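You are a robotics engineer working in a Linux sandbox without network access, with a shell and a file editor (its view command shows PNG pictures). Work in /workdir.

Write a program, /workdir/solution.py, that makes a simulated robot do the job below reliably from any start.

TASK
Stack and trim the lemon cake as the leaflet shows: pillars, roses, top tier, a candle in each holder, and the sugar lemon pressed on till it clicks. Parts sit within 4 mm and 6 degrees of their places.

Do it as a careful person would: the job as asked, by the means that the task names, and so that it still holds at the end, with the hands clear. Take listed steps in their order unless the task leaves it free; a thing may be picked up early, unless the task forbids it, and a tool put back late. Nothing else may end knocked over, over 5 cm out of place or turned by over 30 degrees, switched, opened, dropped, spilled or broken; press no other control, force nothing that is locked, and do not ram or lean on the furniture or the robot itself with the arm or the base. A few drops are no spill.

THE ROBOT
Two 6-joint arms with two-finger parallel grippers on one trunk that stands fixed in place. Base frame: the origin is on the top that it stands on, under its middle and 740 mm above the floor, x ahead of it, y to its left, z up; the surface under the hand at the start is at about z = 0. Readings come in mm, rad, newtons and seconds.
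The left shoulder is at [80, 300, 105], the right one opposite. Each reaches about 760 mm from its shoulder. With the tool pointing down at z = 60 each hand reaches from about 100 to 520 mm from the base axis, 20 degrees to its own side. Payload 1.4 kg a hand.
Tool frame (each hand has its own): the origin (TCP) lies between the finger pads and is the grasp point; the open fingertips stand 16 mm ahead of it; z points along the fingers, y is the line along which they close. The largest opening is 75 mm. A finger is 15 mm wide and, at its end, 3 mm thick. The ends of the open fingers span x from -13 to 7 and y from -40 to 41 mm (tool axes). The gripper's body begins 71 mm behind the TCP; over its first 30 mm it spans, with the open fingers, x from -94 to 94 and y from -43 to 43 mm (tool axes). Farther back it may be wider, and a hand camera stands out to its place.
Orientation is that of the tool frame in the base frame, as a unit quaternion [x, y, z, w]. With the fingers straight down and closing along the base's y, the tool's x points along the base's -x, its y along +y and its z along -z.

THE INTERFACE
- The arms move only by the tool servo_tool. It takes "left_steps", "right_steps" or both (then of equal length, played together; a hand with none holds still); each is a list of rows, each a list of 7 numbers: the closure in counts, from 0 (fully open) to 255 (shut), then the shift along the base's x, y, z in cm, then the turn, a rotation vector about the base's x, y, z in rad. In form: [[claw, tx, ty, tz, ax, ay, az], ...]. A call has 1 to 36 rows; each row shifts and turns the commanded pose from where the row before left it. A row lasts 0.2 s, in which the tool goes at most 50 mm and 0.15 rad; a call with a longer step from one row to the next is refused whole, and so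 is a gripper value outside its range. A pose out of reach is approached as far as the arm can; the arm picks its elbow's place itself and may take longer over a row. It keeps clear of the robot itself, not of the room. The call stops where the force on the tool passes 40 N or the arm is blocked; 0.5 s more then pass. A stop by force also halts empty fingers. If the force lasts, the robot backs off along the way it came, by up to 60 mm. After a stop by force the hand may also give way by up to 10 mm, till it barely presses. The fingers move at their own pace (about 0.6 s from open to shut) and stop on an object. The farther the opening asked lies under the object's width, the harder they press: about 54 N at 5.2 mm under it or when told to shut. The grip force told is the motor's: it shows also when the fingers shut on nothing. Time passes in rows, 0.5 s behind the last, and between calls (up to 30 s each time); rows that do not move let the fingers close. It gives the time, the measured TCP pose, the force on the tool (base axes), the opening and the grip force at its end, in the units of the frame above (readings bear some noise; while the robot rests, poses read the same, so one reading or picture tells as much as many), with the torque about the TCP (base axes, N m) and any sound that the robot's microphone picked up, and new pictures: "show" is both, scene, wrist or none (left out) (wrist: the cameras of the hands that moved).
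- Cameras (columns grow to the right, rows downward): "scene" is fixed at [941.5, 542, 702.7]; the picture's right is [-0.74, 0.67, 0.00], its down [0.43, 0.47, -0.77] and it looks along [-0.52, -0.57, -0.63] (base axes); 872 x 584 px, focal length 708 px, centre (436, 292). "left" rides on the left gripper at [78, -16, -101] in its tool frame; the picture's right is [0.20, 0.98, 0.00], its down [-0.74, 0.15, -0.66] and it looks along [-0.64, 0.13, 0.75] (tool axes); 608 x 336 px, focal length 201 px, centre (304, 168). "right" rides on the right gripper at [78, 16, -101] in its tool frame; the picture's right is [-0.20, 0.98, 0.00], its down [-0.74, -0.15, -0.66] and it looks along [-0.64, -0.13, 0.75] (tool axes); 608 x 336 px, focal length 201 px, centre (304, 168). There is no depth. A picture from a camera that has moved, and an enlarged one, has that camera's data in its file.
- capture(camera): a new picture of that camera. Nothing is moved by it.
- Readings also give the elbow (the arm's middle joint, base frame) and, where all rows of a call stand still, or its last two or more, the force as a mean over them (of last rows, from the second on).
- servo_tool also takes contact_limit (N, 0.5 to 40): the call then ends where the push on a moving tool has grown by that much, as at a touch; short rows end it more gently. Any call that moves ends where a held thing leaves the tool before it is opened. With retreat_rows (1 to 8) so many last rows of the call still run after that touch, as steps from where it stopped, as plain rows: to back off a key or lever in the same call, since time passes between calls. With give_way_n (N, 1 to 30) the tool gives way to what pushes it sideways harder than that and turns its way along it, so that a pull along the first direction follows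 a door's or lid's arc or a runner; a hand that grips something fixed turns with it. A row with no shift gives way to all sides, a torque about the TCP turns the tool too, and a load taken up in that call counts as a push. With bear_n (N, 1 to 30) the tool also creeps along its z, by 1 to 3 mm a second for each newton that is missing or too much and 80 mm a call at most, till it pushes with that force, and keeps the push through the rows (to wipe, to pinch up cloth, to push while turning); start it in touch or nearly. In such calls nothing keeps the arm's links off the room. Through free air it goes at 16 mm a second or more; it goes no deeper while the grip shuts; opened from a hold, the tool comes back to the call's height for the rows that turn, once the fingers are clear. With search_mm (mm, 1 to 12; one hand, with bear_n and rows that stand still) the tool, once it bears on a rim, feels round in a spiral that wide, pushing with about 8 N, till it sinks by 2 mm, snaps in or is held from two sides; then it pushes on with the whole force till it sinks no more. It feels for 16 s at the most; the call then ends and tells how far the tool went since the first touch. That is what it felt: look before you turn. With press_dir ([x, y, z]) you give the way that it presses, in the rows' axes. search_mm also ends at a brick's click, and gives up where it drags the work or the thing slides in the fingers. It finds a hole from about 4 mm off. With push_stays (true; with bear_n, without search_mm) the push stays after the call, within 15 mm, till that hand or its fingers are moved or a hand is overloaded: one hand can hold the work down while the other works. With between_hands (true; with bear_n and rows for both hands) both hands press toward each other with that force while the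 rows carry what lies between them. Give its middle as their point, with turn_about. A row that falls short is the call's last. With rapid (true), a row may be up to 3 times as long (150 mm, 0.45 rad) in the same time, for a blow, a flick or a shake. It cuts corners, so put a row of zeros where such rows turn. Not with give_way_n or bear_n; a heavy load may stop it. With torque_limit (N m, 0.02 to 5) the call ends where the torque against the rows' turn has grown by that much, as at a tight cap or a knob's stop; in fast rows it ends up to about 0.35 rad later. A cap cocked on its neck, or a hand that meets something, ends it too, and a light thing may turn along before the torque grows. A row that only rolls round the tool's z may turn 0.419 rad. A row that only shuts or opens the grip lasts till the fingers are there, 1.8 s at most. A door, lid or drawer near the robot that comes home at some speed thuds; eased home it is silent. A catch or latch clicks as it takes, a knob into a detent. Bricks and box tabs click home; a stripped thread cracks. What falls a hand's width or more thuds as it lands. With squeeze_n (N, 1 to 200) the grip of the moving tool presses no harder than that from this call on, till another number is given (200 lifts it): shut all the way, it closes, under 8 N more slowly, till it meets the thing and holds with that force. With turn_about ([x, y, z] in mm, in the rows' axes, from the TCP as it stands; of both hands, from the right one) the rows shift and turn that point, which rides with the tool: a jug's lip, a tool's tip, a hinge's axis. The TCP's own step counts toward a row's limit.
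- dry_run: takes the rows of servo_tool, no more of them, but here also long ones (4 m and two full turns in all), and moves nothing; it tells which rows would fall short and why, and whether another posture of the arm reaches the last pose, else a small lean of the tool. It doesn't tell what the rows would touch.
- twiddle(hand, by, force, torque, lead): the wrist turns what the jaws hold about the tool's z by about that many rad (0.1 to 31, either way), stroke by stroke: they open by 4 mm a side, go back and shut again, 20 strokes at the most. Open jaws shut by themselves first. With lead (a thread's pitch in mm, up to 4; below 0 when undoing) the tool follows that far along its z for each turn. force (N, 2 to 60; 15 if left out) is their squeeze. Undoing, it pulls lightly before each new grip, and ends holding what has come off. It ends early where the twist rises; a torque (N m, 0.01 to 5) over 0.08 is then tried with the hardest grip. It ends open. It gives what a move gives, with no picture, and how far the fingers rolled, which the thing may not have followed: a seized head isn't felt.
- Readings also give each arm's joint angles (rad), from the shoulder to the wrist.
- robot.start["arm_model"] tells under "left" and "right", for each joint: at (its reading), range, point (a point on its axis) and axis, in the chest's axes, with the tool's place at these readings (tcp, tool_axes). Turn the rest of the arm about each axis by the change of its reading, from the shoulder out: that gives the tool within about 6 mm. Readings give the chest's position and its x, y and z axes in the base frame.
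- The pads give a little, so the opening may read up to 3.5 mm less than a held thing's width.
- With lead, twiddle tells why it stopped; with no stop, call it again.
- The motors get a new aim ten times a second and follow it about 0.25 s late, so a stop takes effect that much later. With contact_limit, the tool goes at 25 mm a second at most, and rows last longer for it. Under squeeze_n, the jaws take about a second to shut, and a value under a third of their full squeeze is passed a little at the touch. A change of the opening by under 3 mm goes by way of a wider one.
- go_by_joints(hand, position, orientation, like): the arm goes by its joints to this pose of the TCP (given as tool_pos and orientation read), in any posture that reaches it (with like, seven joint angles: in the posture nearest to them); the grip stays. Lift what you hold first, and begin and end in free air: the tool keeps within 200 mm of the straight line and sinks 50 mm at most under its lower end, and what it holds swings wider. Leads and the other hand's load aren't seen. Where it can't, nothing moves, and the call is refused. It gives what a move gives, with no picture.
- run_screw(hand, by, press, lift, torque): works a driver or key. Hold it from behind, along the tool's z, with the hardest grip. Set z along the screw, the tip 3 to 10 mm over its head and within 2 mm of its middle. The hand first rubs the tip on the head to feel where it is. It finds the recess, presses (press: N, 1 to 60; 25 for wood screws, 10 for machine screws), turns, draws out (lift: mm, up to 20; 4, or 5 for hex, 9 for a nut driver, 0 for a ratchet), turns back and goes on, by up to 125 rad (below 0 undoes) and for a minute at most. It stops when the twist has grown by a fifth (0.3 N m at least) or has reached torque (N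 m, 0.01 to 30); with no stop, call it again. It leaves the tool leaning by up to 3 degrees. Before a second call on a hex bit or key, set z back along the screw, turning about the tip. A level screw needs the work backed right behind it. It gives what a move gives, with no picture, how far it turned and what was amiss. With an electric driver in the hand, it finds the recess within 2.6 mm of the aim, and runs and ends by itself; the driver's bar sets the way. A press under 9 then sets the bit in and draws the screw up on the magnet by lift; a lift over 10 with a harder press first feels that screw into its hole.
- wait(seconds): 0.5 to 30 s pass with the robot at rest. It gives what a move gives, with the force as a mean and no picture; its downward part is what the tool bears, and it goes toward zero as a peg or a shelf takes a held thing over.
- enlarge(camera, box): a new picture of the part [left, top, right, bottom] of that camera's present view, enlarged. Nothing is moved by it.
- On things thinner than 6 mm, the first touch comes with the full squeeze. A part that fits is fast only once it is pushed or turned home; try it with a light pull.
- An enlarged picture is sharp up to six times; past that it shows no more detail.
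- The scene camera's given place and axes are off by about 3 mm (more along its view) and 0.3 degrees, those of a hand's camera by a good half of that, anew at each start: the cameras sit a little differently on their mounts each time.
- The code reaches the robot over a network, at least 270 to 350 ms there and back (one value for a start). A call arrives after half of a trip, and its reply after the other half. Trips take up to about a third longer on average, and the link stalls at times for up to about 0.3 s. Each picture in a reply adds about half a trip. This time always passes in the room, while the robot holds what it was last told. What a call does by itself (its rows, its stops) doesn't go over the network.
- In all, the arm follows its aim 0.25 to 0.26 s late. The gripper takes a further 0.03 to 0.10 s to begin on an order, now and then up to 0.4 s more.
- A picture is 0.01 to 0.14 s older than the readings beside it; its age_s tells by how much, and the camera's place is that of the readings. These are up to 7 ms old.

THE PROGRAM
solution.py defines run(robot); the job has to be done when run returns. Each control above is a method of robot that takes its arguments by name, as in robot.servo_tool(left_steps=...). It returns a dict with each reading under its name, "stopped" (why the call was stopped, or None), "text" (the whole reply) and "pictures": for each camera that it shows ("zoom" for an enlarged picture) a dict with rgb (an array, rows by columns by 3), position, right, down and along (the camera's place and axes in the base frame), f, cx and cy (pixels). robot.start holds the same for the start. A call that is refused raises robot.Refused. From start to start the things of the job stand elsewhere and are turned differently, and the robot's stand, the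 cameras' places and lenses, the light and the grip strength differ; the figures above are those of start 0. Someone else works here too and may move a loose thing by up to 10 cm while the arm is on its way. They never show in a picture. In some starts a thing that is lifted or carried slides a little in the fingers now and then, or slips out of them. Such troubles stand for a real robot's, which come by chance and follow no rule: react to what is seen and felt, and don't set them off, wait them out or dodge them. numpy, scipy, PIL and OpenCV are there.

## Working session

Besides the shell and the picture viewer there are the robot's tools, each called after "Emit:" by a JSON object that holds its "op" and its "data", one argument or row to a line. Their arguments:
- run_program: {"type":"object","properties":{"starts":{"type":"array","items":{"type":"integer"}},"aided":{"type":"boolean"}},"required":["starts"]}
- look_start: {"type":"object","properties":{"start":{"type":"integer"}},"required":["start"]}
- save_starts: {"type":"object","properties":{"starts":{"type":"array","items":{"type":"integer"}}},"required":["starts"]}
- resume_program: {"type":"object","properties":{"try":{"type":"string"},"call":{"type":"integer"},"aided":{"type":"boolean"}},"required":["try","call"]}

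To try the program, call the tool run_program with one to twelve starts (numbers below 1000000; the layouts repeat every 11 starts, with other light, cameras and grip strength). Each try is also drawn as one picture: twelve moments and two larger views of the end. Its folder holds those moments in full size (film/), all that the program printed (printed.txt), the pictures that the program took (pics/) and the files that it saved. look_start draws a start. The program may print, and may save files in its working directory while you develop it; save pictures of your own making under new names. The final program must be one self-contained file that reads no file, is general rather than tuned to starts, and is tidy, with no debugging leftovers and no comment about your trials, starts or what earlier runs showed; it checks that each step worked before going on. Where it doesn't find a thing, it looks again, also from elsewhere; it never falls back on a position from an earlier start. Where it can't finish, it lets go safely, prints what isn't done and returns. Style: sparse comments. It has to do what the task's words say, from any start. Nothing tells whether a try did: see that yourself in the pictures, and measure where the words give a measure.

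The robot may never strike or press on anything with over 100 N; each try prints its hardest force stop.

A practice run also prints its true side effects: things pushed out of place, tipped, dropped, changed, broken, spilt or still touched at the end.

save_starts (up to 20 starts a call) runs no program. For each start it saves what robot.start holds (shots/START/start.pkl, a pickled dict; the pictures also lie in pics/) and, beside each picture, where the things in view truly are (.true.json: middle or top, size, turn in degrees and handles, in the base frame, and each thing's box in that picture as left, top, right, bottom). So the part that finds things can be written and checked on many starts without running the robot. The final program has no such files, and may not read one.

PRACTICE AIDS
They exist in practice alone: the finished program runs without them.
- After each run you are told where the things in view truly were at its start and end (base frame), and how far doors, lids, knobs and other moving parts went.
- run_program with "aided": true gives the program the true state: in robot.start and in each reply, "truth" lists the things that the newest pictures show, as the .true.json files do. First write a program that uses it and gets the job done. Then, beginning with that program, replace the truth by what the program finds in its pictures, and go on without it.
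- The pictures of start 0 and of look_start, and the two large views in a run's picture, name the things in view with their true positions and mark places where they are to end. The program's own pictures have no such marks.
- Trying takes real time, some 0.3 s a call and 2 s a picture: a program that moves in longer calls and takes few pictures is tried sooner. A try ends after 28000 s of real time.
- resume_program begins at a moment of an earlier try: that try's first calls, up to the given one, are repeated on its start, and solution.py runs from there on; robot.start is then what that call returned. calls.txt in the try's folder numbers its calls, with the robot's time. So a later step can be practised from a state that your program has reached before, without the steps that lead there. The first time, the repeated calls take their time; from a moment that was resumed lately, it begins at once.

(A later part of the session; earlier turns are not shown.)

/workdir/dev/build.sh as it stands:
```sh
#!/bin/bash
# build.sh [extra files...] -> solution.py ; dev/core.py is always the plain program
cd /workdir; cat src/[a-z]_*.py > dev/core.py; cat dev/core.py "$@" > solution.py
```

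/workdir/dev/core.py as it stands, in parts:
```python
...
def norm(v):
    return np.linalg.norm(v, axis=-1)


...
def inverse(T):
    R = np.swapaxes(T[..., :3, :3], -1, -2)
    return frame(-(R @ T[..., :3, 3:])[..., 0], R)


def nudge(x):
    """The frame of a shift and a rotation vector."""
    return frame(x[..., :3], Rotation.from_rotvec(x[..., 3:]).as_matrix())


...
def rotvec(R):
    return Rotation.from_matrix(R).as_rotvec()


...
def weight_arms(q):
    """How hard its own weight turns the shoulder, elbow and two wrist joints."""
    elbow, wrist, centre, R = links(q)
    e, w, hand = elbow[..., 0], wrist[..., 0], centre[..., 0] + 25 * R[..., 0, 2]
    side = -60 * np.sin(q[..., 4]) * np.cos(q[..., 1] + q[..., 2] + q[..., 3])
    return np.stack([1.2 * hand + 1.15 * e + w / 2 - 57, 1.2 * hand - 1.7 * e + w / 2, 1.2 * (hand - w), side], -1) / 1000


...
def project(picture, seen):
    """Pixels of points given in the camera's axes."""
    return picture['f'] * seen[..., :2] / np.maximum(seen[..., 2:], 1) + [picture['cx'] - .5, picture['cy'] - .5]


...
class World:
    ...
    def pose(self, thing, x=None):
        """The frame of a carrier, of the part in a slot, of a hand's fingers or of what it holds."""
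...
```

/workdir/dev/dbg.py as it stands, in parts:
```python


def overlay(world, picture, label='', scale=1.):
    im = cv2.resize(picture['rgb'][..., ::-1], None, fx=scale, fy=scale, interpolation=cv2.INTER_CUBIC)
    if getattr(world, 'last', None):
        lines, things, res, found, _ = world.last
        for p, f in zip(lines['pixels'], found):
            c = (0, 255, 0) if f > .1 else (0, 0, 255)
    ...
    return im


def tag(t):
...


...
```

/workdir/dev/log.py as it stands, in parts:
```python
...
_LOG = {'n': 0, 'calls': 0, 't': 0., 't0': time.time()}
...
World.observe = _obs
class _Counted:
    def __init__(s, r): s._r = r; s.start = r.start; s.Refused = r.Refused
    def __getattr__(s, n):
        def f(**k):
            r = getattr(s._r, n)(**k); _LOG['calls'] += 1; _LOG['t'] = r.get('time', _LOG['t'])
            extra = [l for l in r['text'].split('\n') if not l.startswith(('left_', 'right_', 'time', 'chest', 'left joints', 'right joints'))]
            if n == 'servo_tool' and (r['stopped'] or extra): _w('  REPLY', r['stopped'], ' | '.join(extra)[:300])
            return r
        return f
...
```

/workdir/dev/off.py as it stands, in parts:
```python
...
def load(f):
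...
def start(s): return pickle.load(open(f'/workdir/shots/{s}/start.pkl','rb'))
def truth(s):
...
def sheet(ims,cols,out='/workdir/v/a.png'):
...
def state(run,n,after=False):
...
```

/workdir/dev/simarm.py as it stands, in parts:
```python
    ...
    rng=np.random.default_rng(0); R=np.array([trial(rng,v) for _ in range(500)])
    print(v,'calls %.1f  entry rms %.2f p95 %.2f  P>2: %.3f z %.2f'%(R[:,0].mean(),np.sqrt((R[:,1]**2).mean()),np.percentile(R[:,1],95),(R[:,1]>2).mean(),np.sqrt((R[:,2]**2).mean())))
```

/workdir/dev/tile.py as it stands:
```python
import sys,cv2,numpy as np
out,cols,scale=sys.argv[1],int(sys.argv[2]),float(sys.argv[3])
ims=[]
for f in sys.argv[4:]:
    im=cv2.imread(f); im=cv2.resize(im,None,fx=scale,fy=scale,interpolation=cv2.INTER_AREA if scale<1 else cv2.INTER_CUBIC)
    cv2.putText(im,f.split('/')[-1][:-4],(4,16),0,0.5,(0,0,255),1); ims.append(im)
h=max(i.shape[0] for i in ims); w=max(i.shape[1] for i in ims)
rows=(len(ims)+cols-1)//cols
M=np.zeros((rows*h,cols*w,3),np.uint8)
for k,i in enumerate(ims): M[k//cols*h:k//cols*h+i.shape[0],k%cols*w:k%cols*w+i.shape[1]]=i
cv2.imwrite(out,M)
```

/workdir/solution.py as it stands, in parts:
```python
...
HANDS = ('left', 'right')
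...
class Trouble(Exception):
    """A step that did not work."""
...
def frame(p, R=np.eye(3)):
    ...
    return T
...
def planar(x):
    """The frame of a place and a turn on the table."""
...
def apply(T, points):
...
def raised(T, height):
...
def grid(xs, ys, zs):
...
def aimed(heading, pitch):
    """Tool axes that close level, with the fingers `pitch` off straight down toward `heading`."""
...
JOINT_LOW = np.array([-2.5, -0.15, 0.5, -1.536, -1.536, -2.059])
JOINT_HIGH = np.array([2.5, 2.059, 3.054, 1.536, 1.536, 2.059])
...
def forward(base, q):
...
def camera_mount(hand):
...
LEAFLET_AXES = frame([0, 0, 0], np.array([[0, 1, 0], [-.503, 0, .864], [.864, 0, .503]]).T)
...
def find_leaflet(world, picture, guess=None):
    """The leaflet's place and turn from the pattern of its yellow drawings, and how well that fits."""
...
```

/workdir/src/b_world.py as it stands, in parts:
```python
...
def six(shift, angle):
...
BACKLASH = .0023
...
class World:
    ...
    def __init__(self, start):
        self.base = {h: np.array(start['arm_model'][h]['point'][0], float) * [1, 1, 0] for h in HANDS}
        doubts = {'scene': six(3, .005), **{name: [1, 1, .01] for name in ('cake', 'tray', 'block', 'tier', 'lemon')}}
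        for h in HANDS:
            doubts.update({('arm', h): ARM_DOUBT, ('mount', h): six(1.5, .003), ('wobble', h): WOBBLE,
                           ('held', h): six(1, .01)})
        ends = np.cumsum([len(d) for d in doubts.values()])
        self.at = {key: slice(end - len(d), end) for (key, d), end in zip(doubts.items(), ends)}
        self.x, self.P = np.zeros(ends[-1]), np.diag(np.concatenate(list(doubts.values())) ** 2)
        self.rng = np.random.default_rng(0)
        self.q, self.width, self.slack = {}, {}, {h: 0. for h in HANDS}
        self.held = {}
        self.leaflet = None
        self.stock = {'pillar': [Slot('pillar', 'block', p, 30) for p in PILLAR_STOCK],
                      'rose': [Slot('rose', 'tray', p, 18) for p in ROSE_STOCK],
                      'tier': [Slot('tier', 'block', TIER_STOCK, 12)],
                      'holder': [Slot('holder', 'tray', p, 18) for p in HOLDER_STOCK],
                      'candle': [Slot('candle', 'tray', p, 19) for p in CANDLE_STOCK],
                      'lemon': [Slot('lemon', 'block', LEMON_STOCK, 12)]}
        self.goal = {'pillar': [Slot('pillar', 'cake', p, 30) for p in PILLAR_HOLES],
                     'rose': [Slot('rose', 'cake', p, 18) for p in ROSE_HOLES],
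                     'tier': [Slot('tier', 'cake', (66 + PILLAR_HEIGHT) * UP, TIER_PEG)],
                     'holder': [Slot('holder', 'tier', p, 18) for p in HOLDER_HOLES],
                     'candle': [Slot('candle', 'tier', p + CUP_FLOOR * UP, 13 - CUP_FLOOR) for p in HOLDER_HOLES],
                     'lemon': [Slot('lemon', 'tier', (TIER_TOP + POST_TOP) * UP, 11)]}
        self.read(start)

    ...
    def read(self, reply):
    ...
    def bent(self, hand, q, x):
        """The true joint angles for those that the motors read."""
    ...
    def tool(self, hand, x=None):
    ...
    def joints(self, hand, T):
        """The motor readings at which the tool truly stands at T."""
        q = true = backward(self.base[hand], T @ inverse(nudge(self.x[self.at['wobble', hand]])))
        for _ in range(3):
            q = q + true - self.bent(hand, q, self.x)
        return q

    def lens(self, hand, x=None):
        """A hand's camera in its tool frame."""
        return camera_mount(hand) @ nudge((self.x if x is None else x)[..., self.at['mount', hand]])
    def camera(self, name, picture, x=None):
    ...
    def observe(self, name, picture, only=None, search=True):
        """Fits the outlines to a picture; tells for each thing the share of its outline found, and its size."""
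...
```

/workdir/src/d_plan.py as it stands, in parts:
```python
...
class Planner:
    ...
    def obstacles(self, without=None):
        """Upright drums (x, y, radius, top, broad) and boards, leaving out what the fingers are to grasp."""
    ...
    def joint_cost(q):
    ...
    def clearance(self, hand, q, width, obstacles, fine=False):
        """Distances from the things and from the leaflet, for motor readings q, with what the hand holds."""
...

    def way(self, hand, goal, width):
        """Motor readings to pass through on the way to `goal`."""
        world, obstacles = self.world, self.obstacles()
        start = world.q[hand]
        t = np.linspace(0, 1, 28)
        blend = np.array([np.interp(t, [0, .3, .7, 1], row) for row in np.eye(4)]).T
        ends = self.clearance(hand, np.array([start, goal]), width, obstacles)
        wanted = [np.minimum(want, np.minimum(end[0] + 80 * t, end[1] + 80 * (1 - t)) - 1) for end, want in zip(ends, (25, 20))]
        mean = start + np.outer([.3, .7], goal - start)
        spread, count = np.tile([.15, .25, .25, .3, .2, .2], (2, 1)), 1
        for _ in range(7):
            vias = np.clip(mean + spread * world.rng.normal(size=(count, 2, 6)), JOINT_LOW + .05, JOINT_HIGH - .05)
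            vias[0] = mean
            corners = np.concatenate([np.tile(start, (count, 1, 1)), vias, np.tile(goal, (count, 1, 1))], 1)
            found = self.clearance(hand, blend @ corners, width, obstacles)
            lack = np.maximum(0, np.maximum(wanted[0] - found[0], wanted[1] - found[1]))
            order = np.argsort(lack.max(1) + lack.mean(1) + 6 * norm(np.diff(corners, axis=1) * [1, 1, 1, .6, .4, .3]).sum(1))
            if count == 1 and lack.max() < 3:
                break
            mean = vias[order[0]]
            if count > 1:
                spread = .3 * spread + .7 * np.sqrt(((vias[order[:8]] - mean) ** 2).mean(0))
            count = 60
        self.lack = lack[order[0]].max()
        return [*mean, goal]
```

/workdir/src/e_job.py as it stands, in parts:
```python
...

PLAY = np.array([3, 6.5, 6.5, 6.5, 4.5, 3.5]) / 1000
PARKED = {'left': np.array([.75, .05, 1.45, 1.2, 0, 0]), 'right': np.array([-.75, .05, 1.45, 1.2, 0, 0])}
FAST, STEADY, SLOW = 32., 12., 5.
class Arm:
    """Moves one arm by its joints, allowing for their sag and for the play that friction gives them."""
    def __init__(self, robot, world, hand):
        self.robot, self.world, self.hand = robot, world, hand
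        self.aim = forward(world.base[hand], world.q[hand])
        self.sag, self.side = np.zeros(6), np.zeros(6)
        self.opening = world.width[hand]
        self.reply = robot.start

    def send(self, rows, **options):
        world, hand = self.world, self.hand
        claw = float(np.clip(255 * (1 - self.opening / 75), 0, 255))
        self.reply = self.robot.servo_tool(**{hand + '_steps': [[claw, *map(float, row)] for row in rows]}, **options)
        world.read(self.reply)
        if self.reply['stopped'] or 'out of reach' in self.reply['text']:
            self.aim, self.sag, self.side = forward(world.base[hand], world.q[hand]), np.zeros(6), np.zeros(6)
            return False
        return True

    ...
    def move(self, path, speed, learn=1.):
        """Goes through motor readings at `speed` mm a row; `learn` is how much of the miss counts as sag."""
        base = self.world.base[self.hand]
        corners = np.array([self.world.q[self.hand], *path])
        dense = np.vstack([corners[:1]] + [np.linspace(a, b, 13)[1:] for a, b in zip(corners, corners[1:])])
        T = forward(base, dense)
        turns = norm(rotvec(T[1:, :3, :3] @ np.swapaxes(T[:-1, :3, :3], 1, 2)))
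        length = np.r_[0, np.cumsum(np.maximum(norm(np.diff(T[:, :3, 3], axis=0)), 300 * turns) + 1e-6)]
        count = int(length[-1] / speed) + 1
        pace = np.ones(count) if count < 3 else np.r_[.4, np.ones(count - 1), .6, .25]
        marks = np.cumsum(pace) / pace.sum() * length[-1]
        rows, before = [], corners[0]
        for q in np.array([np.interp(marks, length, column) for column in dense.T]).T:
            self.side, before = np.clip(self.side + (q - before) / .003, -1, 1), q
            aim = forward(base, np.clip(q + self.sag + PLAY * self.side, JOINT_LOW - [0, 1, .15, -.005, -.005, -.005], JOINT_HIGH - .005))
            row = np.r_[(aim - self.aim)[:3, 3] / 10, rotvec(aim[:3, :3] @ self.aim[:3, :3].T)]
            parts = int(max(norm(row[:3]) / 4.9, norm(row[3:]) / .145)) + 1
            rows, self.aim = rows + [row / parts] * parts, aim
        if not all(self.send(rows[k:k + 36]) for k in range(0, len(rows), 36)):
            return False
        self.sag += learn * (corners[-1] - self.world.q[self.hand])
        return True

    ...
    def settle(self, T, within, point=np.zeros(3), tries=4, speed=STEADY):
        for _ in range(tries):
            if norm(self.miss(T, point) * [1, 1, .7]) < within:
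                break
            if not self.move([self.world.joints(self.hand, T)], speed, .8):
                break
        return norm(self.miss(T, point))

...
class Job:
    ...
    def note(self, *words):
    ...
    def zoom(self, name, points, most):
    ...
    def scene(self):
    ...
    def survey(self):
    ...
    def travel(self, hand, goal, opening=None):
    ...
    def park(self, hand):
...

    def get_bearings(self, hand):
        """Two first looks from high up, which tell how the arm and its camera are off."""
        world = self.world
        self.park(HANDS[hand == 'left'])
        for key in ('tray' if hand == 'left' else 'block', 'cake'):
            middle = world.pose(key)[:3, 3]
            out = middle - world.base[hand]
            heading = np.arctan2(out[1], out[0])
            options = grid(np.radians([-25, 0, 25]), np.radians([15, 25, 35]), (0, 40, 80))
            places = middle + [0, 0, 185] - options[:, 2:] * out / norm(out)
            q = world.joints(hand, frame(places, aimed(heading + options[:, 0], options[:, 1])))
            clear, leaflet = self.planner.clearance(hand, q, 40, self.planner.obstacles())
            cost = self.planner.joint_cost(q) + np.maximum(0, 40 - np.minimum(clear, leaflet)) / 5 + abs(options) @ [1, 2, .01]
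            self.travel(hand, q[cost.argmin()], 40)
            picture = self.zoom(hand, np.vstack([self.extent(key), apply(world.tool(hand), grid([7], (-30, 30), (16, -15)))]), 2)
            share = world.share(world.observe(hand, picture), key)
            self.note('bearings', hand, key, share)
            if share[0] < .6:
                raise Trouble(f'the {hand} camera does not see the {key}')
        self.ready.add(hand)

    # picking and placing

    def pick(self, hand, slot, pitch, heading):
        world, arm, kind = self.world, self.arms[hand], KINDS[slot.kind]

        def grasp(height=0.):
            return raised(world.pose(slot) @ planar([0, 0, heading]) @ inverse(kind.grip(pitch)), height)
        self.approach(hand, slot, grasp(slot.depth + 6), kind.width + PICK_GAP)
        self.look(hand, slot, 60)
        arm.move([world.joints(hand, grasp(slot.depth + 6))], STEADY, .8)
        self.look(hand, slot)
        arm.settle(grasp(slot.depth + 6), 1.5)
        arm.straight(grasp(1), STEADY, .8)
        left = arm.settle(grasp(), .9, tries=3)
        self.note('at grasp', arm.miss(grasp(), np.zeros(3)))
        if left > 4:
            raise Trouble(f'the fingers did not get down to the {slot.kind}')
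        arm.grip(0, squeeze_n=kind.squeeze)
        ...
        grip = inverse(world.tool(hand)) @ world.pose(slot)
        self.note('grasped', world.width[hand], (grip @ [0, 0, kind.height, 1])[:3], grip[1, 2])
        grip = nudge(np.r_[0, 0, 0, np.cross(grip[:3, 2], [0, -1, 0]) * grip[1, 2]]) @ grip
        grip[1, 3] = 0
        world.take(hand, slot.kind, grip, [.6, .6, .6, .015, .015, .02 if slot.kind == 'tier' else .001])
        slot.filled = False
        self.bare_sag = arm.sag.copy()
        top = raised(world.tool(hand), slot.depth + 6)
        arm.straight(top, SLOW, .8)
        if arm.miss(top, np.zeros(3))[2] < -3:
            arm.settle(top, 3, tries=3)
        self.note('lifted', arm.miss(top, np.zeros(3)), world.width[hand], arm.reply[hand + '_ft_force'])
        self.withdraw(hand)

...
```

View /workdir/v/a.png

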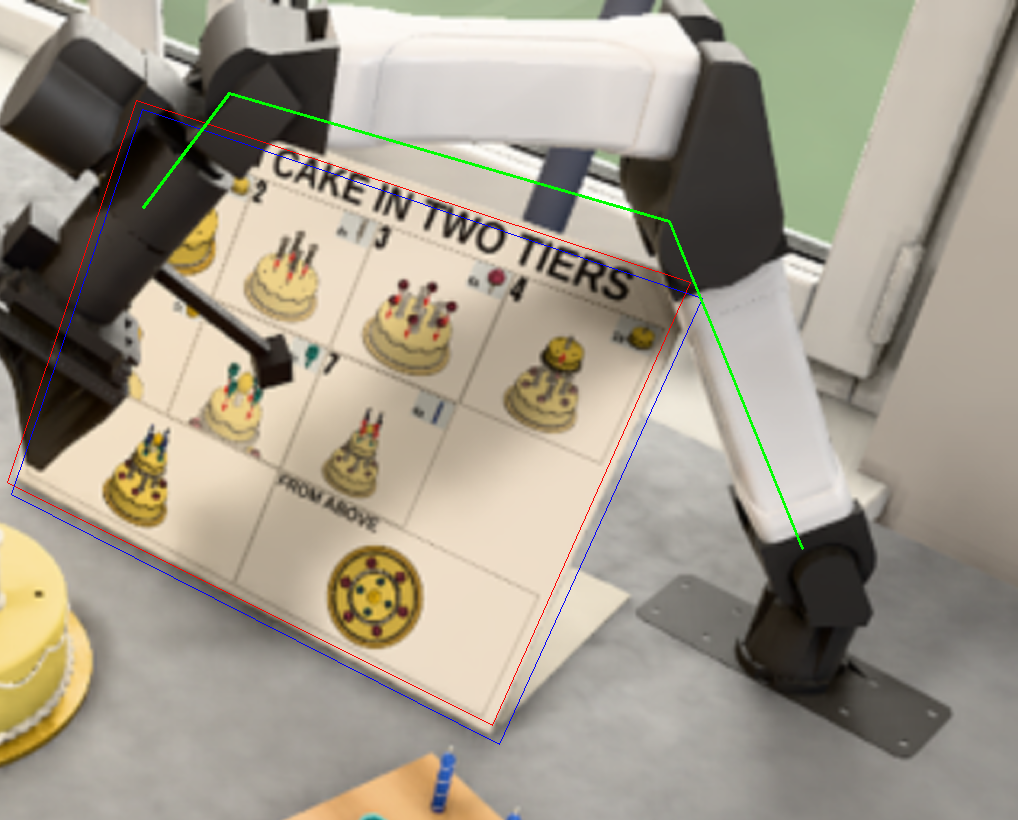

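```bash
cd /workdir && python - <<'EOF'
import re
p='src/e_job.py'; s=open(p).read()
s=s.replace("PLAY = np.array([3, 6.5, 6.5, 6.5, 4.5, 3.5]) / 1000","PLAY = np.array([2.4, 5.2, 4.8, 4.4, 4.2, 2.8]) / 1000")
s=s.replace("""        self.sag, self.side = np.zeros(6), np.zeros(6)
        self.opening""","""        self.sag = np.zeros(6)
        self.opening""")
s=s.replace("self.aim, self.sag, self.side = forward(world.base[hand], world.q[hand]), np.zeros(6), np.zeros(6)","self.aim, self.sag = forward(world.base[hand], world.q[hand]), np.zeros(6)")
s=s.replace("rows, before = [], corners[0]","rows, before, side = [], corners[0], 0")
s=s.replace("self.side, before = np.clip(self.side + (q - before) / .003, -1, 1), q","side, before = np.clip(side + (q - before) / .005, -1, 1), q")
s=s.replace("PLAY * self.side","PLAY * side")
s=s.replace("self.world.joints(self.hand, T)], speed, .8)","self.world.joints(self.hand, T)], speed, .4)")
s=s.replace("STEADY, .8)","STEADY, .5)").replace("SLOW, .8)","SLOW, .7)")
a=s.index("    def get_bearings"); b=s.index("    # picking and placing")
s=s[:a]+'''    def get_bearings(self, hand):
        """Two first looks from high up, which tell how the arm and its camera are off."""
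        world = self.world
        self.park(HANDS[hand == 'left'])
        for key in ('tray' if hand == 'left' else 'block', 'cake'):
            extent = self.extent(key)
            self.travel(hand, self.planner.viewpoint(hand, extent.mean(0)), 40)
            picture = self.zoom(hand, np.vstack([extent, apply(world.tool(hand), grid([7], (-30, 30), (16, -15)))]), 2)
            share = world.share(world.observe(hand, picture), key)
            self.note('bearings', hand, key, share)
            if share[0] < .6:
                raise Trouble(f'the {hand} camera does not see the {key}')
        self.ready.add(hand)

'''+s[b:]
open(p,'w').write(s)
p='src/d_plan.py'; s=open(p).read()
s=s.replace('''    def way(self''','''    def viewpoint(self, hand, point):
        """Motor readings, well clear of everything, at which a hand's camera has a point in view."""
        world = self.world
        out = point - world.base[hand]
        options = grid(np.arange(-3, 4) * .25, np.arange(-2, 3) * .25, (-40, 0, 40, 80))
        heading, pitch = np.arctan2(out[1], out[0]) + options[:, 0], .35 + options[:, 1]
        axes, sight = aimed(heading, pitch), aimed(heading, pitch + .35)[..., 2]
        q = world.joints(hand, frame(point - (280 + options[:, 2:]) * sight - axes @ camera_mount(hand)[:3, 3], axes))
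        clear, leaflet = self.clearance(hand, q, 40, self.obstacles())
        cost = self.joint_cost(q) + np.maximum(0, 50 - np.minimum(clear, leaflet)) / 5 + abs(options) @ [1, 2, .01]
        return q[cost.argmin()]

    def way(self''')
open(p,'w').write(s)
p='src/b_world.py'; s=open(p).read()
s=s.replace("'scene': six(3, .005)","'scene': [3, 3, 7, .005, .005, .005]")
s=s.replace("""            q = q + true - self.bent(hand, q, self.x)
        return q
""","""            q = q + true - self.bent(hand, q, self.x)
        slack = np.clip(self.slack[hand] + (q[..., 0] - self.q[hand][0]) / .0015, -1, 1)
        q[..., 0] += BACKLASH * (slack - self.slack[hand])
        return q
""")
open(p,'w').write(s)
p='dev/log.py'; s=open(p).read()
s=s.replace("class _Counted:","""_move = Arm.move
def _mv(self, path, speed, learn=1.):
    w, h = self.world, self.hand; q0 = w.q[h].copy(); sag = self.sag.copy()
    r = _move(self, path, speed, learn)
    T = forward(w.base[h], np.array([q0, path[-1], w.q[h]]))[:, :3, 3]
    f = lambda v, k='%.0f': ' '.join(k % x for x in v)
    with open('moves.txt', 'a') as o:
        o.write('%d %s L%.1f | want %s | miss %s | dq %s | eq %s | sag %s | F %s\\n' % (_LOG['calls'], h[0], learn, f(T[1] - T[0], '%.1f'), f(T[2] - T[1], '%.1f'), f((path[-1] - q0) * 1000), f((w.q[h] - path[-1]) * 1000), f(sag * 1000), f(self.reply[h + '_ft_force'])))
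    return r
Arm.move = _mv
class _Counted:""")
open(p,'w').write(s)
EOF
cat > dev/e8.py <<'EOF'

def run(robot):
    j = Job(robot); w = j.world
    for hand, arm in j.arms.items():
        arm.move([w.joints(hand, raised(w.tool(hand), 90)), PARKED[hand]], FAST, .7)
    j.survey()
    j.note('leaflet', w.leaflet)
    for h in HANDS[::-1]: j.get_bearings(h)
    j.note('leaflet', find_leaflet(w, j.scene())[0], w.x[w.at['cake']], w.x[w.at['scene']])
    out = []
    for h, s in (('left', 1), ('right', -1)):
        j.park(HANDS[h == 'left'])
        for p, hd, pitch in (((330, s * 330, 230), -s * 1.7, .75), ((420, s * 250, 300), -s * 1.9, .5)):
            q = np.clip(w.joints(h, frame(p, aimed(hd, pitch))), JOINT_LOW + .05, JOINT_HIGH - .05)
            j.travel(h, q, 75)
            pic = robot.capture(camera=h)['pictures'][h]; j.note('side', w.share(w.observe(h, pic), 'cake'))
            out.append((pic['rgb'], w.camera(h, pic), {k: pic[k] for k in ('f', 'cx', 'cy')}))
    j.park('right')
    pic = j.zoom('scene', apply(planar(w.leaflet) @ LEAFLET_AXES, grid((-240, 240), (-20, 320), [0])), 3)
    out.append((pic['rgb'], w.camera('scene', pic), {k: pic[k] for k in ('f', 'cx', 'cy')}))
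    pickle.dump((out, w.leaflet), open('data.pkl', 'wb'))
EOF
cat > dev/mk.sh <<'EOF'
#!/bin/bash
# mk.sh exp.py -> solution.py = program + exp (own run) + logging
cd /workdir; bash dev/build.sh "$@" dev/dbg.py dev/log.py
EOF
bash dev/mk.sh dev/e8.py
```

```text
(no output)
```

Emit:
{"op": "run_program", "data": {
  "starts": [5]
}}

```text
start 5: the program ran to its end; ended at 40 s after 17 calls; force stops 0; side effects: none; picture: runs/012_start5/film.png
truly, at the start (base frame, mm): bottom cake tier middle [487.0, -89.0, 33.0], turned 75.0 degrees; cake pillar middle [461.0, -340.0, 49.0], turned 92.0 degrees; cake pillar middle [459.0, -285.0, 49.0], turned 92.0 degrees; cake pillar middle [401.0, -343.0, 49.0], turned 92.0 degrees; cake pillar middle [399.0, -288.0, 49.0], turned 92.0 degrees; sugar rose middle [517.0, 211.0, 25.0], turned 77.0 degrees; sugar rose middle [532.0, 279.0, 25.0], turned 77.0 degrees; sugar rose middle [548.0, 347.0, 25.0], turned 77.0 degrees; sugar rose middle [468.0, 222.0, 25.0], turned 77.0 degrees; sugar rose middle [484.0, 290.0, 25.0], turned 77.0 degrees; sugar rose middle [499.0, 358.0, 25.0], turned 77.0 degrees; top cake tier middle [475.0, -445.0, 82.0], turned 92.0 degrees; candle holder middle [414.0, 221.0, 22.0], turned 77.0 degrees; cake candle middle [365.0, 232.0, 38.0], turned 77.0 degrees; candle holder middle [426.0, 275.0, 22.0], turned 77.0 degrees; cake candle middle [377.0, 286.0, 38.0], turned 77.0 degrees
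truly, at the end (base frame, mm): bottom cake tier middle [487.0, -89.0, 33.0], turned 75.0 degrees; cake pillar middle [461.0, -340.0, 49.0], turned 92.0 degrees; cake pillar middle [459.0, -285.0, 49.0], turned 92.0 degrees; cake pillar middle [401.0, -343.0, 49.0], turned 92.0 degrees; cake pillar middle [399.0, -288.0, 49.0], turned 92.0 degrees; sugar rose middle [517.0, 211.0, 25.0], turned 77.0 degrees; sugar rose middle [532.0, 279.0, 25.0], turned 77.0 degrees; sugar rose middle [548.0, 347.0, 25.0], turned 77.0 degrees; sugar rose middle [468.0, 222.0, 25.0], turned 77.0 degrees; sugar rose middle [484.0, 290.0, 25.0], turned 77.0 degrees; sugar rose middle [499.0, 358.0, 25.0], turned 77.0 degrees; top cake tier middle [475.0, -445.0, 82.0], turned 92.0 degrees; candle holder middle [414.0, 221.0, 22.0], turned 77.0 degrees; cake candle middle [365.0, 232.0, 38.0], turned 77.0 degrees; candle holder middle [426.0, 275.0, 22.0], turned 77.0 degrees; cake candle middle [377.0, 286.0, 38.0], turned 77.0 degrees
Traceback (most recent call last):
  File "solution.py", line 1308, in run
    _run(_Counted(robot))
    ~~~~^^^^^^^^^^^^^^^^^
  File "solution.py", line 1226, in run
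    for h in HANDS[::-1]: j.get_bearings(h)
                          ~~~~~~~~~~~~~~^^^
  File "solution.py", line 1078, in get_bearings
    raise Trouble(f'the {hand} camera does not see the {key}')
<run_path>.Trouble: the left camera does not see the cake

real 70 s
```

```bash
cd /workdir && cat runs/012_start5/log.txt | grep -v obs; cd dev; cat > t.py <<'EOF'
from off import *
out,L=pickle.load(open('/workdir/runs/012_start5/data.pkl','rb')); ims=[]
for rgb,C,p in out[:4]:
    im=rgb[...,::-1].copy(); V=inverse(C)
    t=np.linspace(0,1,50)[:,None]; c=np.array([[-210,0,0],[210,0,0],[210,297,0],[-210,297,0.]])
    P=apply(V@planar(L)@LEAFLET_AXES,np.vstack([a+t*(b-a) for a,b in zip(c,np.roll(c,1,0))])); P=P[P[:,2]>5]
    for u in project(p,P): cv2.circle(im,(int(u[0]),int(u[1])),1,(0,0,255),-1)
    ims.append(im)
sheet(ims,2)
EOF
python t.py
```

```text
   4     7 pin cake 0.86 308.00 [485.01 -92.25   1.31]
   5     7 pin tray 0.85 886.00 [505.15 280.49   1.35]
   6     7 pin block 0.91 669.00 [ 427.15 -317.73    1.6 ]
   7     7 pin tier 0.81 227.00 [ 1.33 -0.89  0.  ]
   8     7 pin lemon 0.97 40.00 [ 7.32 -1.6   0.  ]
   8     7 leaflet [270.   -13.3    0.11]
   8     7 travel right 0.00
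  10    24 bearings right block [  0.89 498.  ]
  10    24 travel right 0.00
  12    28 bearings right cake [  0.93 155.  ]
  12    28 travel right 0.00
  13    32 travel left 0.00
  15    35 bearings left tray [  0.88 574.  ]
  15    35 travel left 0.00
  17    39 bearings left cake [  0.12 146.  ]Traceback (most recent call last):
  File "/workdir/dev/t.py", line 2, in <module>
    out,L=pickle.load(open('/workdir/runs/012_start5/data.pkl','rb')); ims=[]
                      ~~~~^^^^^^^^^^^^^^^^^^^^^^^^^^^^^^^^^^^^^^^^^^
FileNotFoundError: [Errno 2] No such file or directory: '/workdir/runs/012_start5/data.pkl'
```

View /workdir/v/a.png

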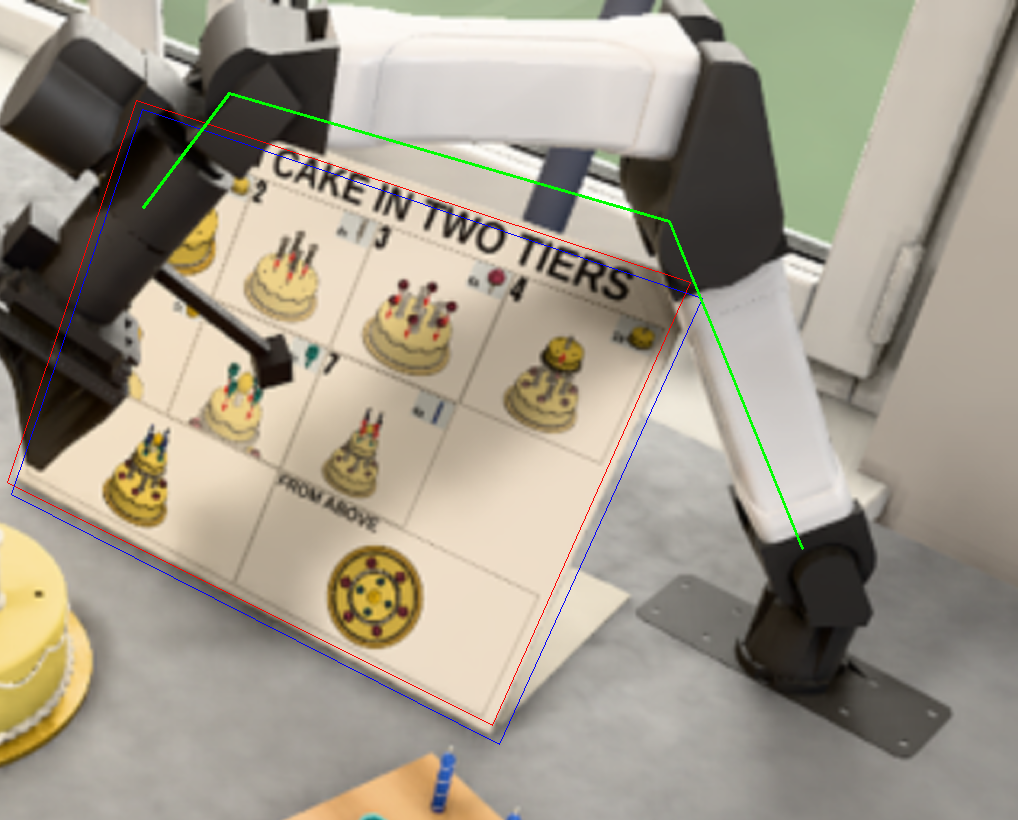

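```bash
cd /workdir && grep obs runs/012_start5/log.txt | tail -4; python dev/tile.py v/a.png 2 1 runs/012_start5/o00[6-9].jpg; cd dev; cat > t.py <<'EOF'
from off import *
for n in (6,7,8,9):
    w,name,pic,args=state('012_start5',n,True); print(name,w.q[name],w.x[w.at['arm',name]]*57,w.x[w.at['mount',name]]*[1,1,1,57,57,57],w.x[w.at['cake']],w.x[w.at['tray']],w.x[w.at['scene']]*[1,1,1,57,57,57])
print(truth(5), start(5)['arm_model']['left']['point'][0], start(5)['chest position'], start(5)['chest axes'])
EOF
python t.py
```

```text
  10    24   obs 6 right 6.8
  12    28   obs 7 right 3.9
  15    35   obs 8 left 4.0
  17    39   obs 9 left 12.6
right [-0.26  0.16  1.4   1.24  0.02 -0.04] [ 0.54  0.94 -0.96  3.91 -0.83 -1.68  0.17 -0.14  0.05 -0.   -0.  ] [-1.41 -2.13 -2.32  0.22 -0.09 -0.1 ] [479.8  -91.69   1.31] [503.55 281.86   1.34] [1.34 0.28 3.82 0.03 0.12 0.3 ]
right [ 0.27  0.02  1.61  0.89  0.25 -0.33] [-0.35 -0.49  1.3   3.45 -0.64 -2.19 -0.88  0.55  0.05 -0.04  0.  ] [-1.47 -2.27 -2.9   0.2  -0.1  -0.14] [470.49 -94.07   1.3 ] [495.94 279.39   1.34] [ 2.98 -4.51  9.66  0.04  0.31  0.46]
left [ 0.03  0.03  1.56  1.21 -0.03  0.05] [-0.63 -4.78  3.85 -2.24 -0.19  1.55 -0.75  0.58 -0.03  0.   -0.  ] [ 1.75 -0.89 -0.4   0.07 -0.03 -0.09] [471.48 -94.36   1.3 ] [497.27 279.09   1.34] [ 1.4  -4.14  9.26  0.04  0.35  0.5 ]
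left [-0.71  0.37  1.16  1.08 -0.02  0.  ] [ 1.07 -5.04  3.54 -1.67 -1.54  4.53 -0.1   0.29 -0.25 -0.01  0.  ] [ 1.68 -0.94  0.1   0.28 -0.03 -0.1 ] [468.88 -88.48   1.3 ] [495.34 284.9    1.33] [ 5.54 -2.37  7.17  0.04  0.44  0.56]
{'cake': array([487.  , -89.  ,   1.31]), 'block': array([ 430.  , -314.  ,    1.61]), 'tray': array([508.  , 284.5 ,   1.34])} [60.0, 300.0, -40.9] [-0.2, -0.2, 105.0] [[1.0, 0.0, 0.0], [0.0, 1.0, 0.0], [0.0, 0.0, 1.0]]
```

View /workdir/v/a.png

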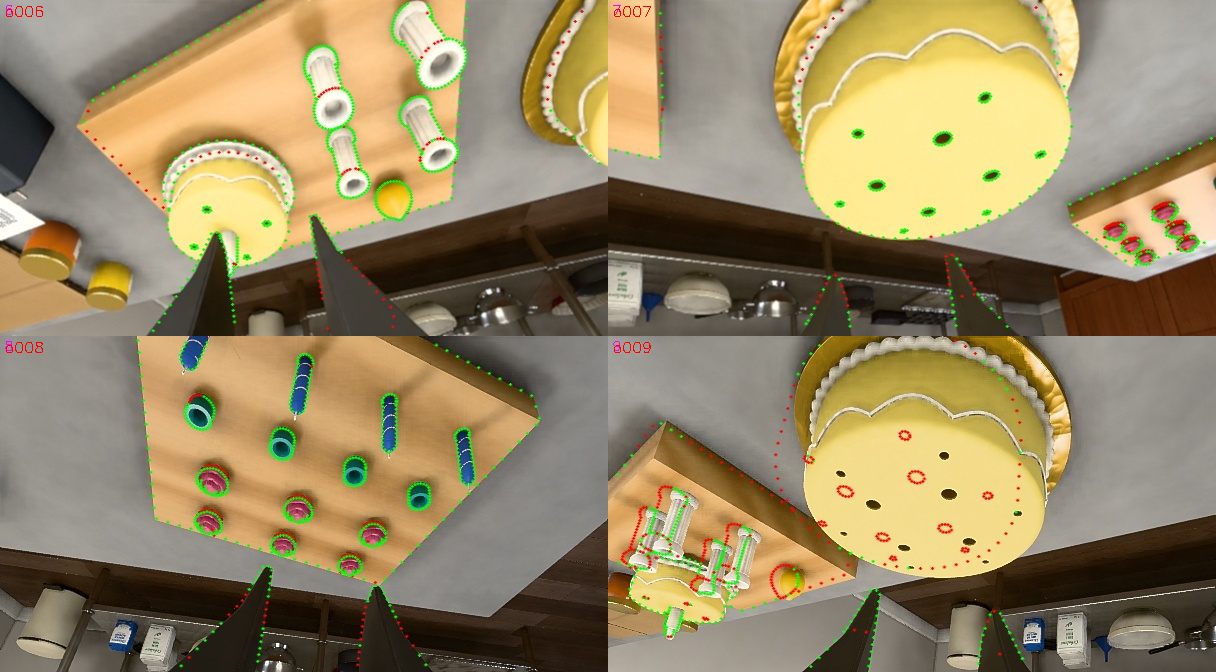

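```bash
cd /workdir/dev; head -c 500 ../shots/5/pics/000_scene.true.json; echo; cat > camerr.py <<'EOF'
from off import *
import os
def collect(run,s):
    T=truth(s); out=[]; d=glob.glob(f'/workdir/runs/{run}*')[0]
    for n in range(6,len(glob.glob(d+'/s0*.pkl')+glob.glob(d+'/s[1-9]*.pkl'))+1):
        w,name,pic,args=state(run,n,True)
        if name=='scene': continue
        seen=w.observe(name,pic,None,False)
        key=max(T,key=lambda k:w.share(seen,k)[1]*w.share(seen,k)[0]*(2 if k=='cake' else 1)); sh=w.share(seen,key)
        if sh[0]<.75 or sh[1]<100: continue
        C=planar(T[key])@inverse(w.pose(key))@w.camera(name,pic)
        out.append((n,name,key,w.q[name].copy(),w.slack[name],C,w.x[w.at['mount',name]].copy(),w.held.get(name,[''])[0]))
    return out
if __name__=='__main__':
    D={r:collect(r,int(r.split('start')[1])) for r in sys.argv[1:]}
    pickle.dump(D,open('/workdir/dev/camerr.pkl','wb'))
    for r in D:
        print(r)
        for n,h,key,q,sl,C,m,held in D[r][::max(1,len(D[r])//12)]:
            base=np.array([60,300. if h=='left' else -300,0]); R=forward(base,q); Tt=C@inverse(camera_mount(h)@nudge(m))
            print(n,h[0],key,q,(Tt-R)[:3,3].round(1),np.degrees(rotvec(Tt[:3,:3]@R[:3,:3].T)).round(1))
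EOF
python camerr.py 009_start2 009_start3 009_start5 012_start5
```

```text
{"time_s": 0.0, "things": [{"name": "bottom cake tier", "centre": [487.0, -89.0, 33.0], "size": [210.0, 210.0, 66.0], "yaw": 75.0, "tilt": 0, "foot_top_z": [0.0, 66.0], "box": [308, 233, 451, 354]}, {"name": "cake pillar", "centre": [461.0, -340.0, 49.0], "size": [21.0, 21.0, 85.0], "yaw": 92.0, "tilt": 0, "foot_top_z": [7.0, 92.0], "box": [283, 173, 301, 209]}, {"name": "cake pillar", "centre": [459.0, -285.0, 49.0], "size": [21.0, 21.0, 85.0], "yaw": 92.0, "tilt": 0, "foot_top_z": [7.0, 92.0],
009_start2
6 r block [ 0.54  0.3   1.22  1.36  0.01 -0.  ] [-2.4 -1.5  2.8] [-0.2  0.5 -2.7]
7 r cake [ 0.93  0.41  1.17  0.94  0.01 -0.03] [-1.1 -3.2 -3.7] [-0.   1.1 -2.5]
8 r block [ 0.11  0.    1.95  1.01  1.04 -1.4 ] [-2.2 -1.3  1. ] [-0.4  2.9 -1.4]
9 r block [ 0.1   0.02  2.03  0.91  1.05 -1.41] [-1.3 -1.4  1.2] [-1.   3.3 -1.3]
10 r block [ 0.1   0.04  2.16  0.73  1.05 -1.41] [-1.1 -3.4  0.6] [-0.5  3.  -1.4]
13 r tray [ 0.79  0.59  1.3   0.24  0.5  -0.32] [-2.1 -2.  -5.8] [-0.7  2.8 -1.9]
15 r tray [ 0.79  0.6   1.29  0.24  0.49 -0.32] [-4.1 -0.4 -4.8] [-0.5  2.6 -1.7]
16 r tray [ 0.79  0.59  1.3   0.23  0.5  -0.33] [-1.3 -2.  -5. ] [-0.7  2.7 -1.9]
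17 r tray [ 0.79  0.59  1.34  0.17  0.5  -0.32] [-3.5  0.5 -4.5] [-0.5  2.6 -1.4]
18 r tray [ 0.79  0.59  1.3   0.24  0.48 -0.32] [-2.6 -1.2 -4.9] [-0.6  2.5 -1.6]
19 r tray [ 0.8   0.58  1.33  0.2   0.49 -0.32] [-1.4 -1.6 -5.2] [-0.6  2.5 -1.8]
20 r tray [ 0.78  0.57  1.35  0.16  0.5  -0.31] [-3.9  0.5 -4.7] [-0.6  2.6 -1.5]
21 r tray [ 0.79  0.57  1.35  0.16  0.5  -0.31] [-2.7 -0.7 -4.9] [-0.7  2.5 -1.6]
22 r cake [ 0.79  0.6   1.46  0.02  0.5  -0.31] [-0.3 -1.7 -4.7] [-0.7  2.6 -1.4]
23 r tray [ 0.79  0.56  1.25  0.27  0.5  -0.31] [-2.1 -1.6 -5.3] [-0.6  2.4 -1.8]
24 r block [ 0.75  0.02  1.87  0.6  -0.49  0.55] [ 0.2 -0.1  0.1] [ 0.6  0.4 -1.3]
25 r block [ 0.75  0.04  1.95  0.51 -0.51  0.56] [ 1.4 -0.6 -0.5] [ 1.1  0.7 -1.3]
009_start3
6 r block [ 0.02  0.21  1.33  1.33  0.01 -0.01] [-1.9  1.6  5.9] [ 0.1 -1.7 -1.2]
9 r block [-0.34  0.04  2.02  0.59  0.85 -0.93] [-3.5 -2.5  5.7] [-0.4 -0.3 -0.9]
14 r cake [ 0.38  0.45  1.46  0.4   0.61 -0.43] [-4.2  1.8  3.4] [ 0.8 -0.2 -1. ]
17 r cake [ 0.39  0.47  1.58  0.26  0.61 -0.43] [-2.8 -0.4  4.5] [ 0.8 -0.2 -1.2]
21 r block [ 0.22  0.07  2.03  0.51 -0.43  0.56] [-0.3  1.2  4.8] [ 1.1 -2.1 -0.6]
24 r cake [ 0.39  0.4   1.37  0.76  0.39 -0.53] [-3.1  2.4  3.5] [ 1.  -0.7 -1.2]
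27 r block [ 0.54 -0.    1.95  1.03 -1.03  1.33] [-1.7  0.8  3.9] [ 1.5 -2.7 -0.5]
30 r cake [ 0.6   0.19  1.76  0.18  0.13 -0.11] [-4.5  2.9  4.9] [ 1.4 -0.2 -0.9]
33 r cake [ 0.59  0.19  1.88  0.03  0.15 -0.08] [-3.1  0.8  5.3] [ 1.3 -0.5 -1.2]
36 r block [ 0.25  0.03  1.81  1.22 -0.78  1.36] [0.  2.7 3.7] [ 0.2 -2.7 -0.8]
39 r cake [ 0.58  0.17  1.63  0.57  0.   -0.03] [-2.4  2.7  4. ] [ 1.3 -0.9 -1.3]
42 r cake [ 0.58  0.15  1.77  0.43  0.01 -0.03] [-2.1  1.4  4.6] [ 1.3 -0.8 -1.6]
45 r cake [ 0.58  0.15  1.64  0.56  0.01 -0.03] [-2.6  2.1  4.4] [ 1.3 -0.8 -1.4]
009_start5
6 r block [-0.05  0.16  1.43  1.11 -0.    0.01] [-5.2  0.3 -3.5] [-1.3  4.2  1.9]
9 r block [-0.33  0.06  1.94  0.48  0.69 -0.72] [  0.1   3.2 -10. ] [-0.3  2.8  1. ]
13 r cake [ 0.44  0.27  1.66  0.24  0.14 -0.06] [  3.1  -8.5 -15.9] [-4.1  2.7  0.8]
16 r cake [ 0.45  0.26  1.67  0.22  0.13 -0.06] [  4.9 -10.2 -16. ] [-4.2  2.7  0.5]
20 r block [-0.09  0.05  1.9   0.53  0.41 -0.48] [-0.3  1.  -9.7] [-1.4  3.6  1.4]
23 r cake [0.38 0.26 1.55 0.54 0.06 0.  ] [  2.4  -9.2 -12.9] [-4.   3.2  0.8]
26 r cake [ 0.37  0.25  1.6   0.49  0.07 -0.  ] [  1.9  -7.2 -13.6] [-4.   3.3  0.9]
29 r cake [0.36 0.28 1.25 0.79 0.07 0.01] [  3.3  -5.9 -14. ] [-4.   3.1  0.8]
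32 r block [-0.36  0.07  1.98  0.79  0.67 -1.14] [ 1.   5.5 -4.7] [-0.1  2.8  1.4]
35 r cake [ 0.54  0.23  1.6   0.5   0.06 -0.01] [  4.7  -9.5 -13.5] [-4.5  2.6  1.1]
38 r cake [ 0.55  0.23  1.74  0.35  0.06 -0.01] [  4.8 -10.  -12.9] [-4.5  2.6  1.3]
41 r block [-0.1   0.04  1.81  0.96  0.47 -1.  ] [ 0.3  2.9 -5.1] [-0.9  3.   1.9]
44 r cake [ 0.45  0.21  1.54  0.76  0.06 -0.01] [  3.3  -9.4 -10.4] [-4.   2.9  1.6]
47 r cake [ 0.46  0.26  1.2   1.04  0.06 -0.02] [  4.   -9.3 -10.2] [-4.1  3.   1.3]
012_start5
6 r block [-0.26  0.16  1.4   1.24  0.02 -0.04] [-2.5  4.5 -2.5] [-0.3  4.2  1.9]
7 r cake [ 0.27  0.02  1.61  0.89  0.25 -0.33] [  1.1  -6.7 -10.5] [-2.5  2.9  1.2]
8 l tray [ 0.03  0.03  1.56  1.21 -0.03  0.05] [-0.5  2.   6.4] [ 0.6 -3.6 -1.5]
```

```bash
cd /workdir/dev; cat > camfit.py <<'EOF'
from off import *
from scipy.optimize import least_squares, minimize
D=pickle.load(open('/workdir/dev/camerr.pkl','rb')); G={}
for r in D:
    for rec in D[r]:
        n,h,key,q,sl,C,m,held=rec; g=G.setdefault((r.split('start')[1],h),[])
        if held!='tier' and (not g or min(norm(q-o[3]) for o in g)>.25): g.append(rec)
Q0=np.array([0,.44,1.3,1.4,0,0])
GROUPS=dict(off1=[0],off23=[1,2],off456=[3,4,5],gain1=[6],gain23=[7,8],gain456=[9,10,11],sag=[12,13,14,15],bxy=[16,17],bz=[18],btilt=[19,20],mpos=[22,23,24],mrot=[25,26,27],tpos=[28,29,30],back=[31],curv=list(range(32,38)))
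def cam(h,q,sl,p):
    s=1 if h=='left' else -1; d=q-Q0
    t=q+p[:6]+p[6:12]*d+p[32:38]*d*d; t[1:5]+=p[12:16]*weight_arms(q); t[0]-=(BACKLASH+p[31])*sl
    return frame([60,300*s,0])@nudge(p[16:22])@forward(np.zeros(3),t)@frame(p[28:31])@camera_mount(h)@nudge(p[22:28])
def res(h,g,p):
    o=[]
    for n,_,key,q,sl,C,m,held in g:
        E=inverse(cam(h,q,sl,p))@C; o.append(np.r_[apply(E,np.array([[0,0,150.]]))[0]-[0,0,150],rotvec(E[:3,:3])*200])
    return np.concatenate(o)
S0=dict(off1=.02,off23=.03,off456=.03,gain1=.02,gain23=.02,gain456=.02,sag=.02,bxy=3,bz=3,btilt=.005,mpos=1.5,mrot=.003,tpos=2,back=.001,curv=.01,np=.7,nr=.8)
def vec(S):
    s=np.full(38,1e-9)
    for k,i in GROUPS.items(): s[i]=S[k]
    return s
L={}
for (st,h),g in G.items():
    if len(g)<4: continue
    s=vec(S0); f=least_squares(lambda a:np.r_[res(h,g,a*s),a],np.zeros(38)); A=f.jac[:-38]/s; L[st,h]=(A,f.fun[:-38]-A@(f.x*s),g)
def ev(S):
    s=vec(S); e=0
    for A,y,g in L.values():
        K=(A*s*s)@A.T+np.diag(np.tile(six(S['np'],S['nr']),len(y)//6)**2)
        keys=np.repeat([r[2] for r in g],6); 
        for k in set(keys):
            B=np.zeros((len(y),3))
            for i,r in enumerate(g):
                if r[2]==k:
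                    R=r[5][:3,:3]; B[6*i:6*i+3,:2]=.3*R.T[:,:2]; B[6*i+3:6*i+6,2]=R.T[:,2]*200*.005
            K+=B@B.T
        e+=.5*(y@np.linalg.solve(K,y)+np.linalg.slogdet(K)[1])
    return e
ks=list(S0); f=minimize(lambda v:ev(dict(zip(ks,np.exp(v))))+.05*((v-np.log(list(S0.values())))**2).sum(),np.log(list(S0.values())),method='L-BFGS-B'); S=dict(zip(ks,np.exp(f.x)))
print({k:len(v[2]) for k,v in L.items()},f.fun)
for k in ks: print('%s %.4f (drop %.1f)'%(k,S[k],ev({**S,k:1e-9 if k[0]!='n' else S[k]})-ev(S)),end='; ')
print(); s=vec(S)
for key,(A,y,g) in L.items():
    W=1/np.tile(six(S['np'],S['nr']),len(y)//6); B=A*s*W[:,None]; p=-s*np.linalg.solve(B.T@B+np.eye(38),B.T@(y*W))
    print(key,'off',np.degrees(p[:6]).round(1),'gain%',(100*p[6:12]).round(1),'sag',np.degrees(p[12:16]).round(1),'base',p[16:19].round(1),np.degrees(p[19:21]).round(1),'tool',p[28:31].round(1),'rms %.2f'%np.std(y+A@p))
EOF
python camfit.py
```

```text
{('2', 'right'): 7, ('3', 'right'): 15, ('5', 'right'): 16} 105.74893059358662
off1 0.0026 (drop 0.8); off23 0.0056 (drop 0.8); off456 0.0346 (drop 465.0); gain1 0.0011 (drop -0.1); gain23 0.0008 (drop -0.2); gain456 0.0012 (drop -0.0); sag 0.0164 (drop 6.3); bxy 8.1051 (drop 209.2); bz 0.9941 (drop -0.0); btilt 0.0068 (drop 28.1); mpos 1.2957 (drop 0.6); mrot 0.0028 (drop 1.7); tpos 1.5964 (drop 2.2); back 0.0007 (drop 1.9); curv 0.0005 (drop -0.2); np 0.5693 (drop 0.0); nr 0.5773 (drop 0.0); 
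('2', 'right') off [ 0.1  0.1 -0.2  0.8 -0.1  2.6] gain% [-0.  -0.  -0.  -0.1 -0.1 -0.1] sag [ 0.4  0.2  0.6 -0.2] base [ 3.6 -2.  -0. ] [-0.3 -0.4] tool [ 1.1  0.4 -0.8] rms 0.59
('3', 'right') off [ 0.  -0.3 -0.2 -1.6 -0.   1.5] gain% [-0.1 -0.  -0.  -0.  -0.1 -0.2] sag [ 0.5  0.9  0.7 -0.6] base [-5.  -1.5  0.2] [-0.3 -0.5] tool [ 0.5 -0.4 -1. ] rms 0.67
('5', 'right') off [-0.1 -0.4  0.1  4.  -0.4 -2.4] gain% [-0.1  0.  -0.  -0.1 -0.   0. ] sag [ 0.3  1.7  1.  -0.1] base [19.2  2.  -1. ] [-0.1 -0.2] tool [ 2.9  0.2 -1.1] rms 0.47
```

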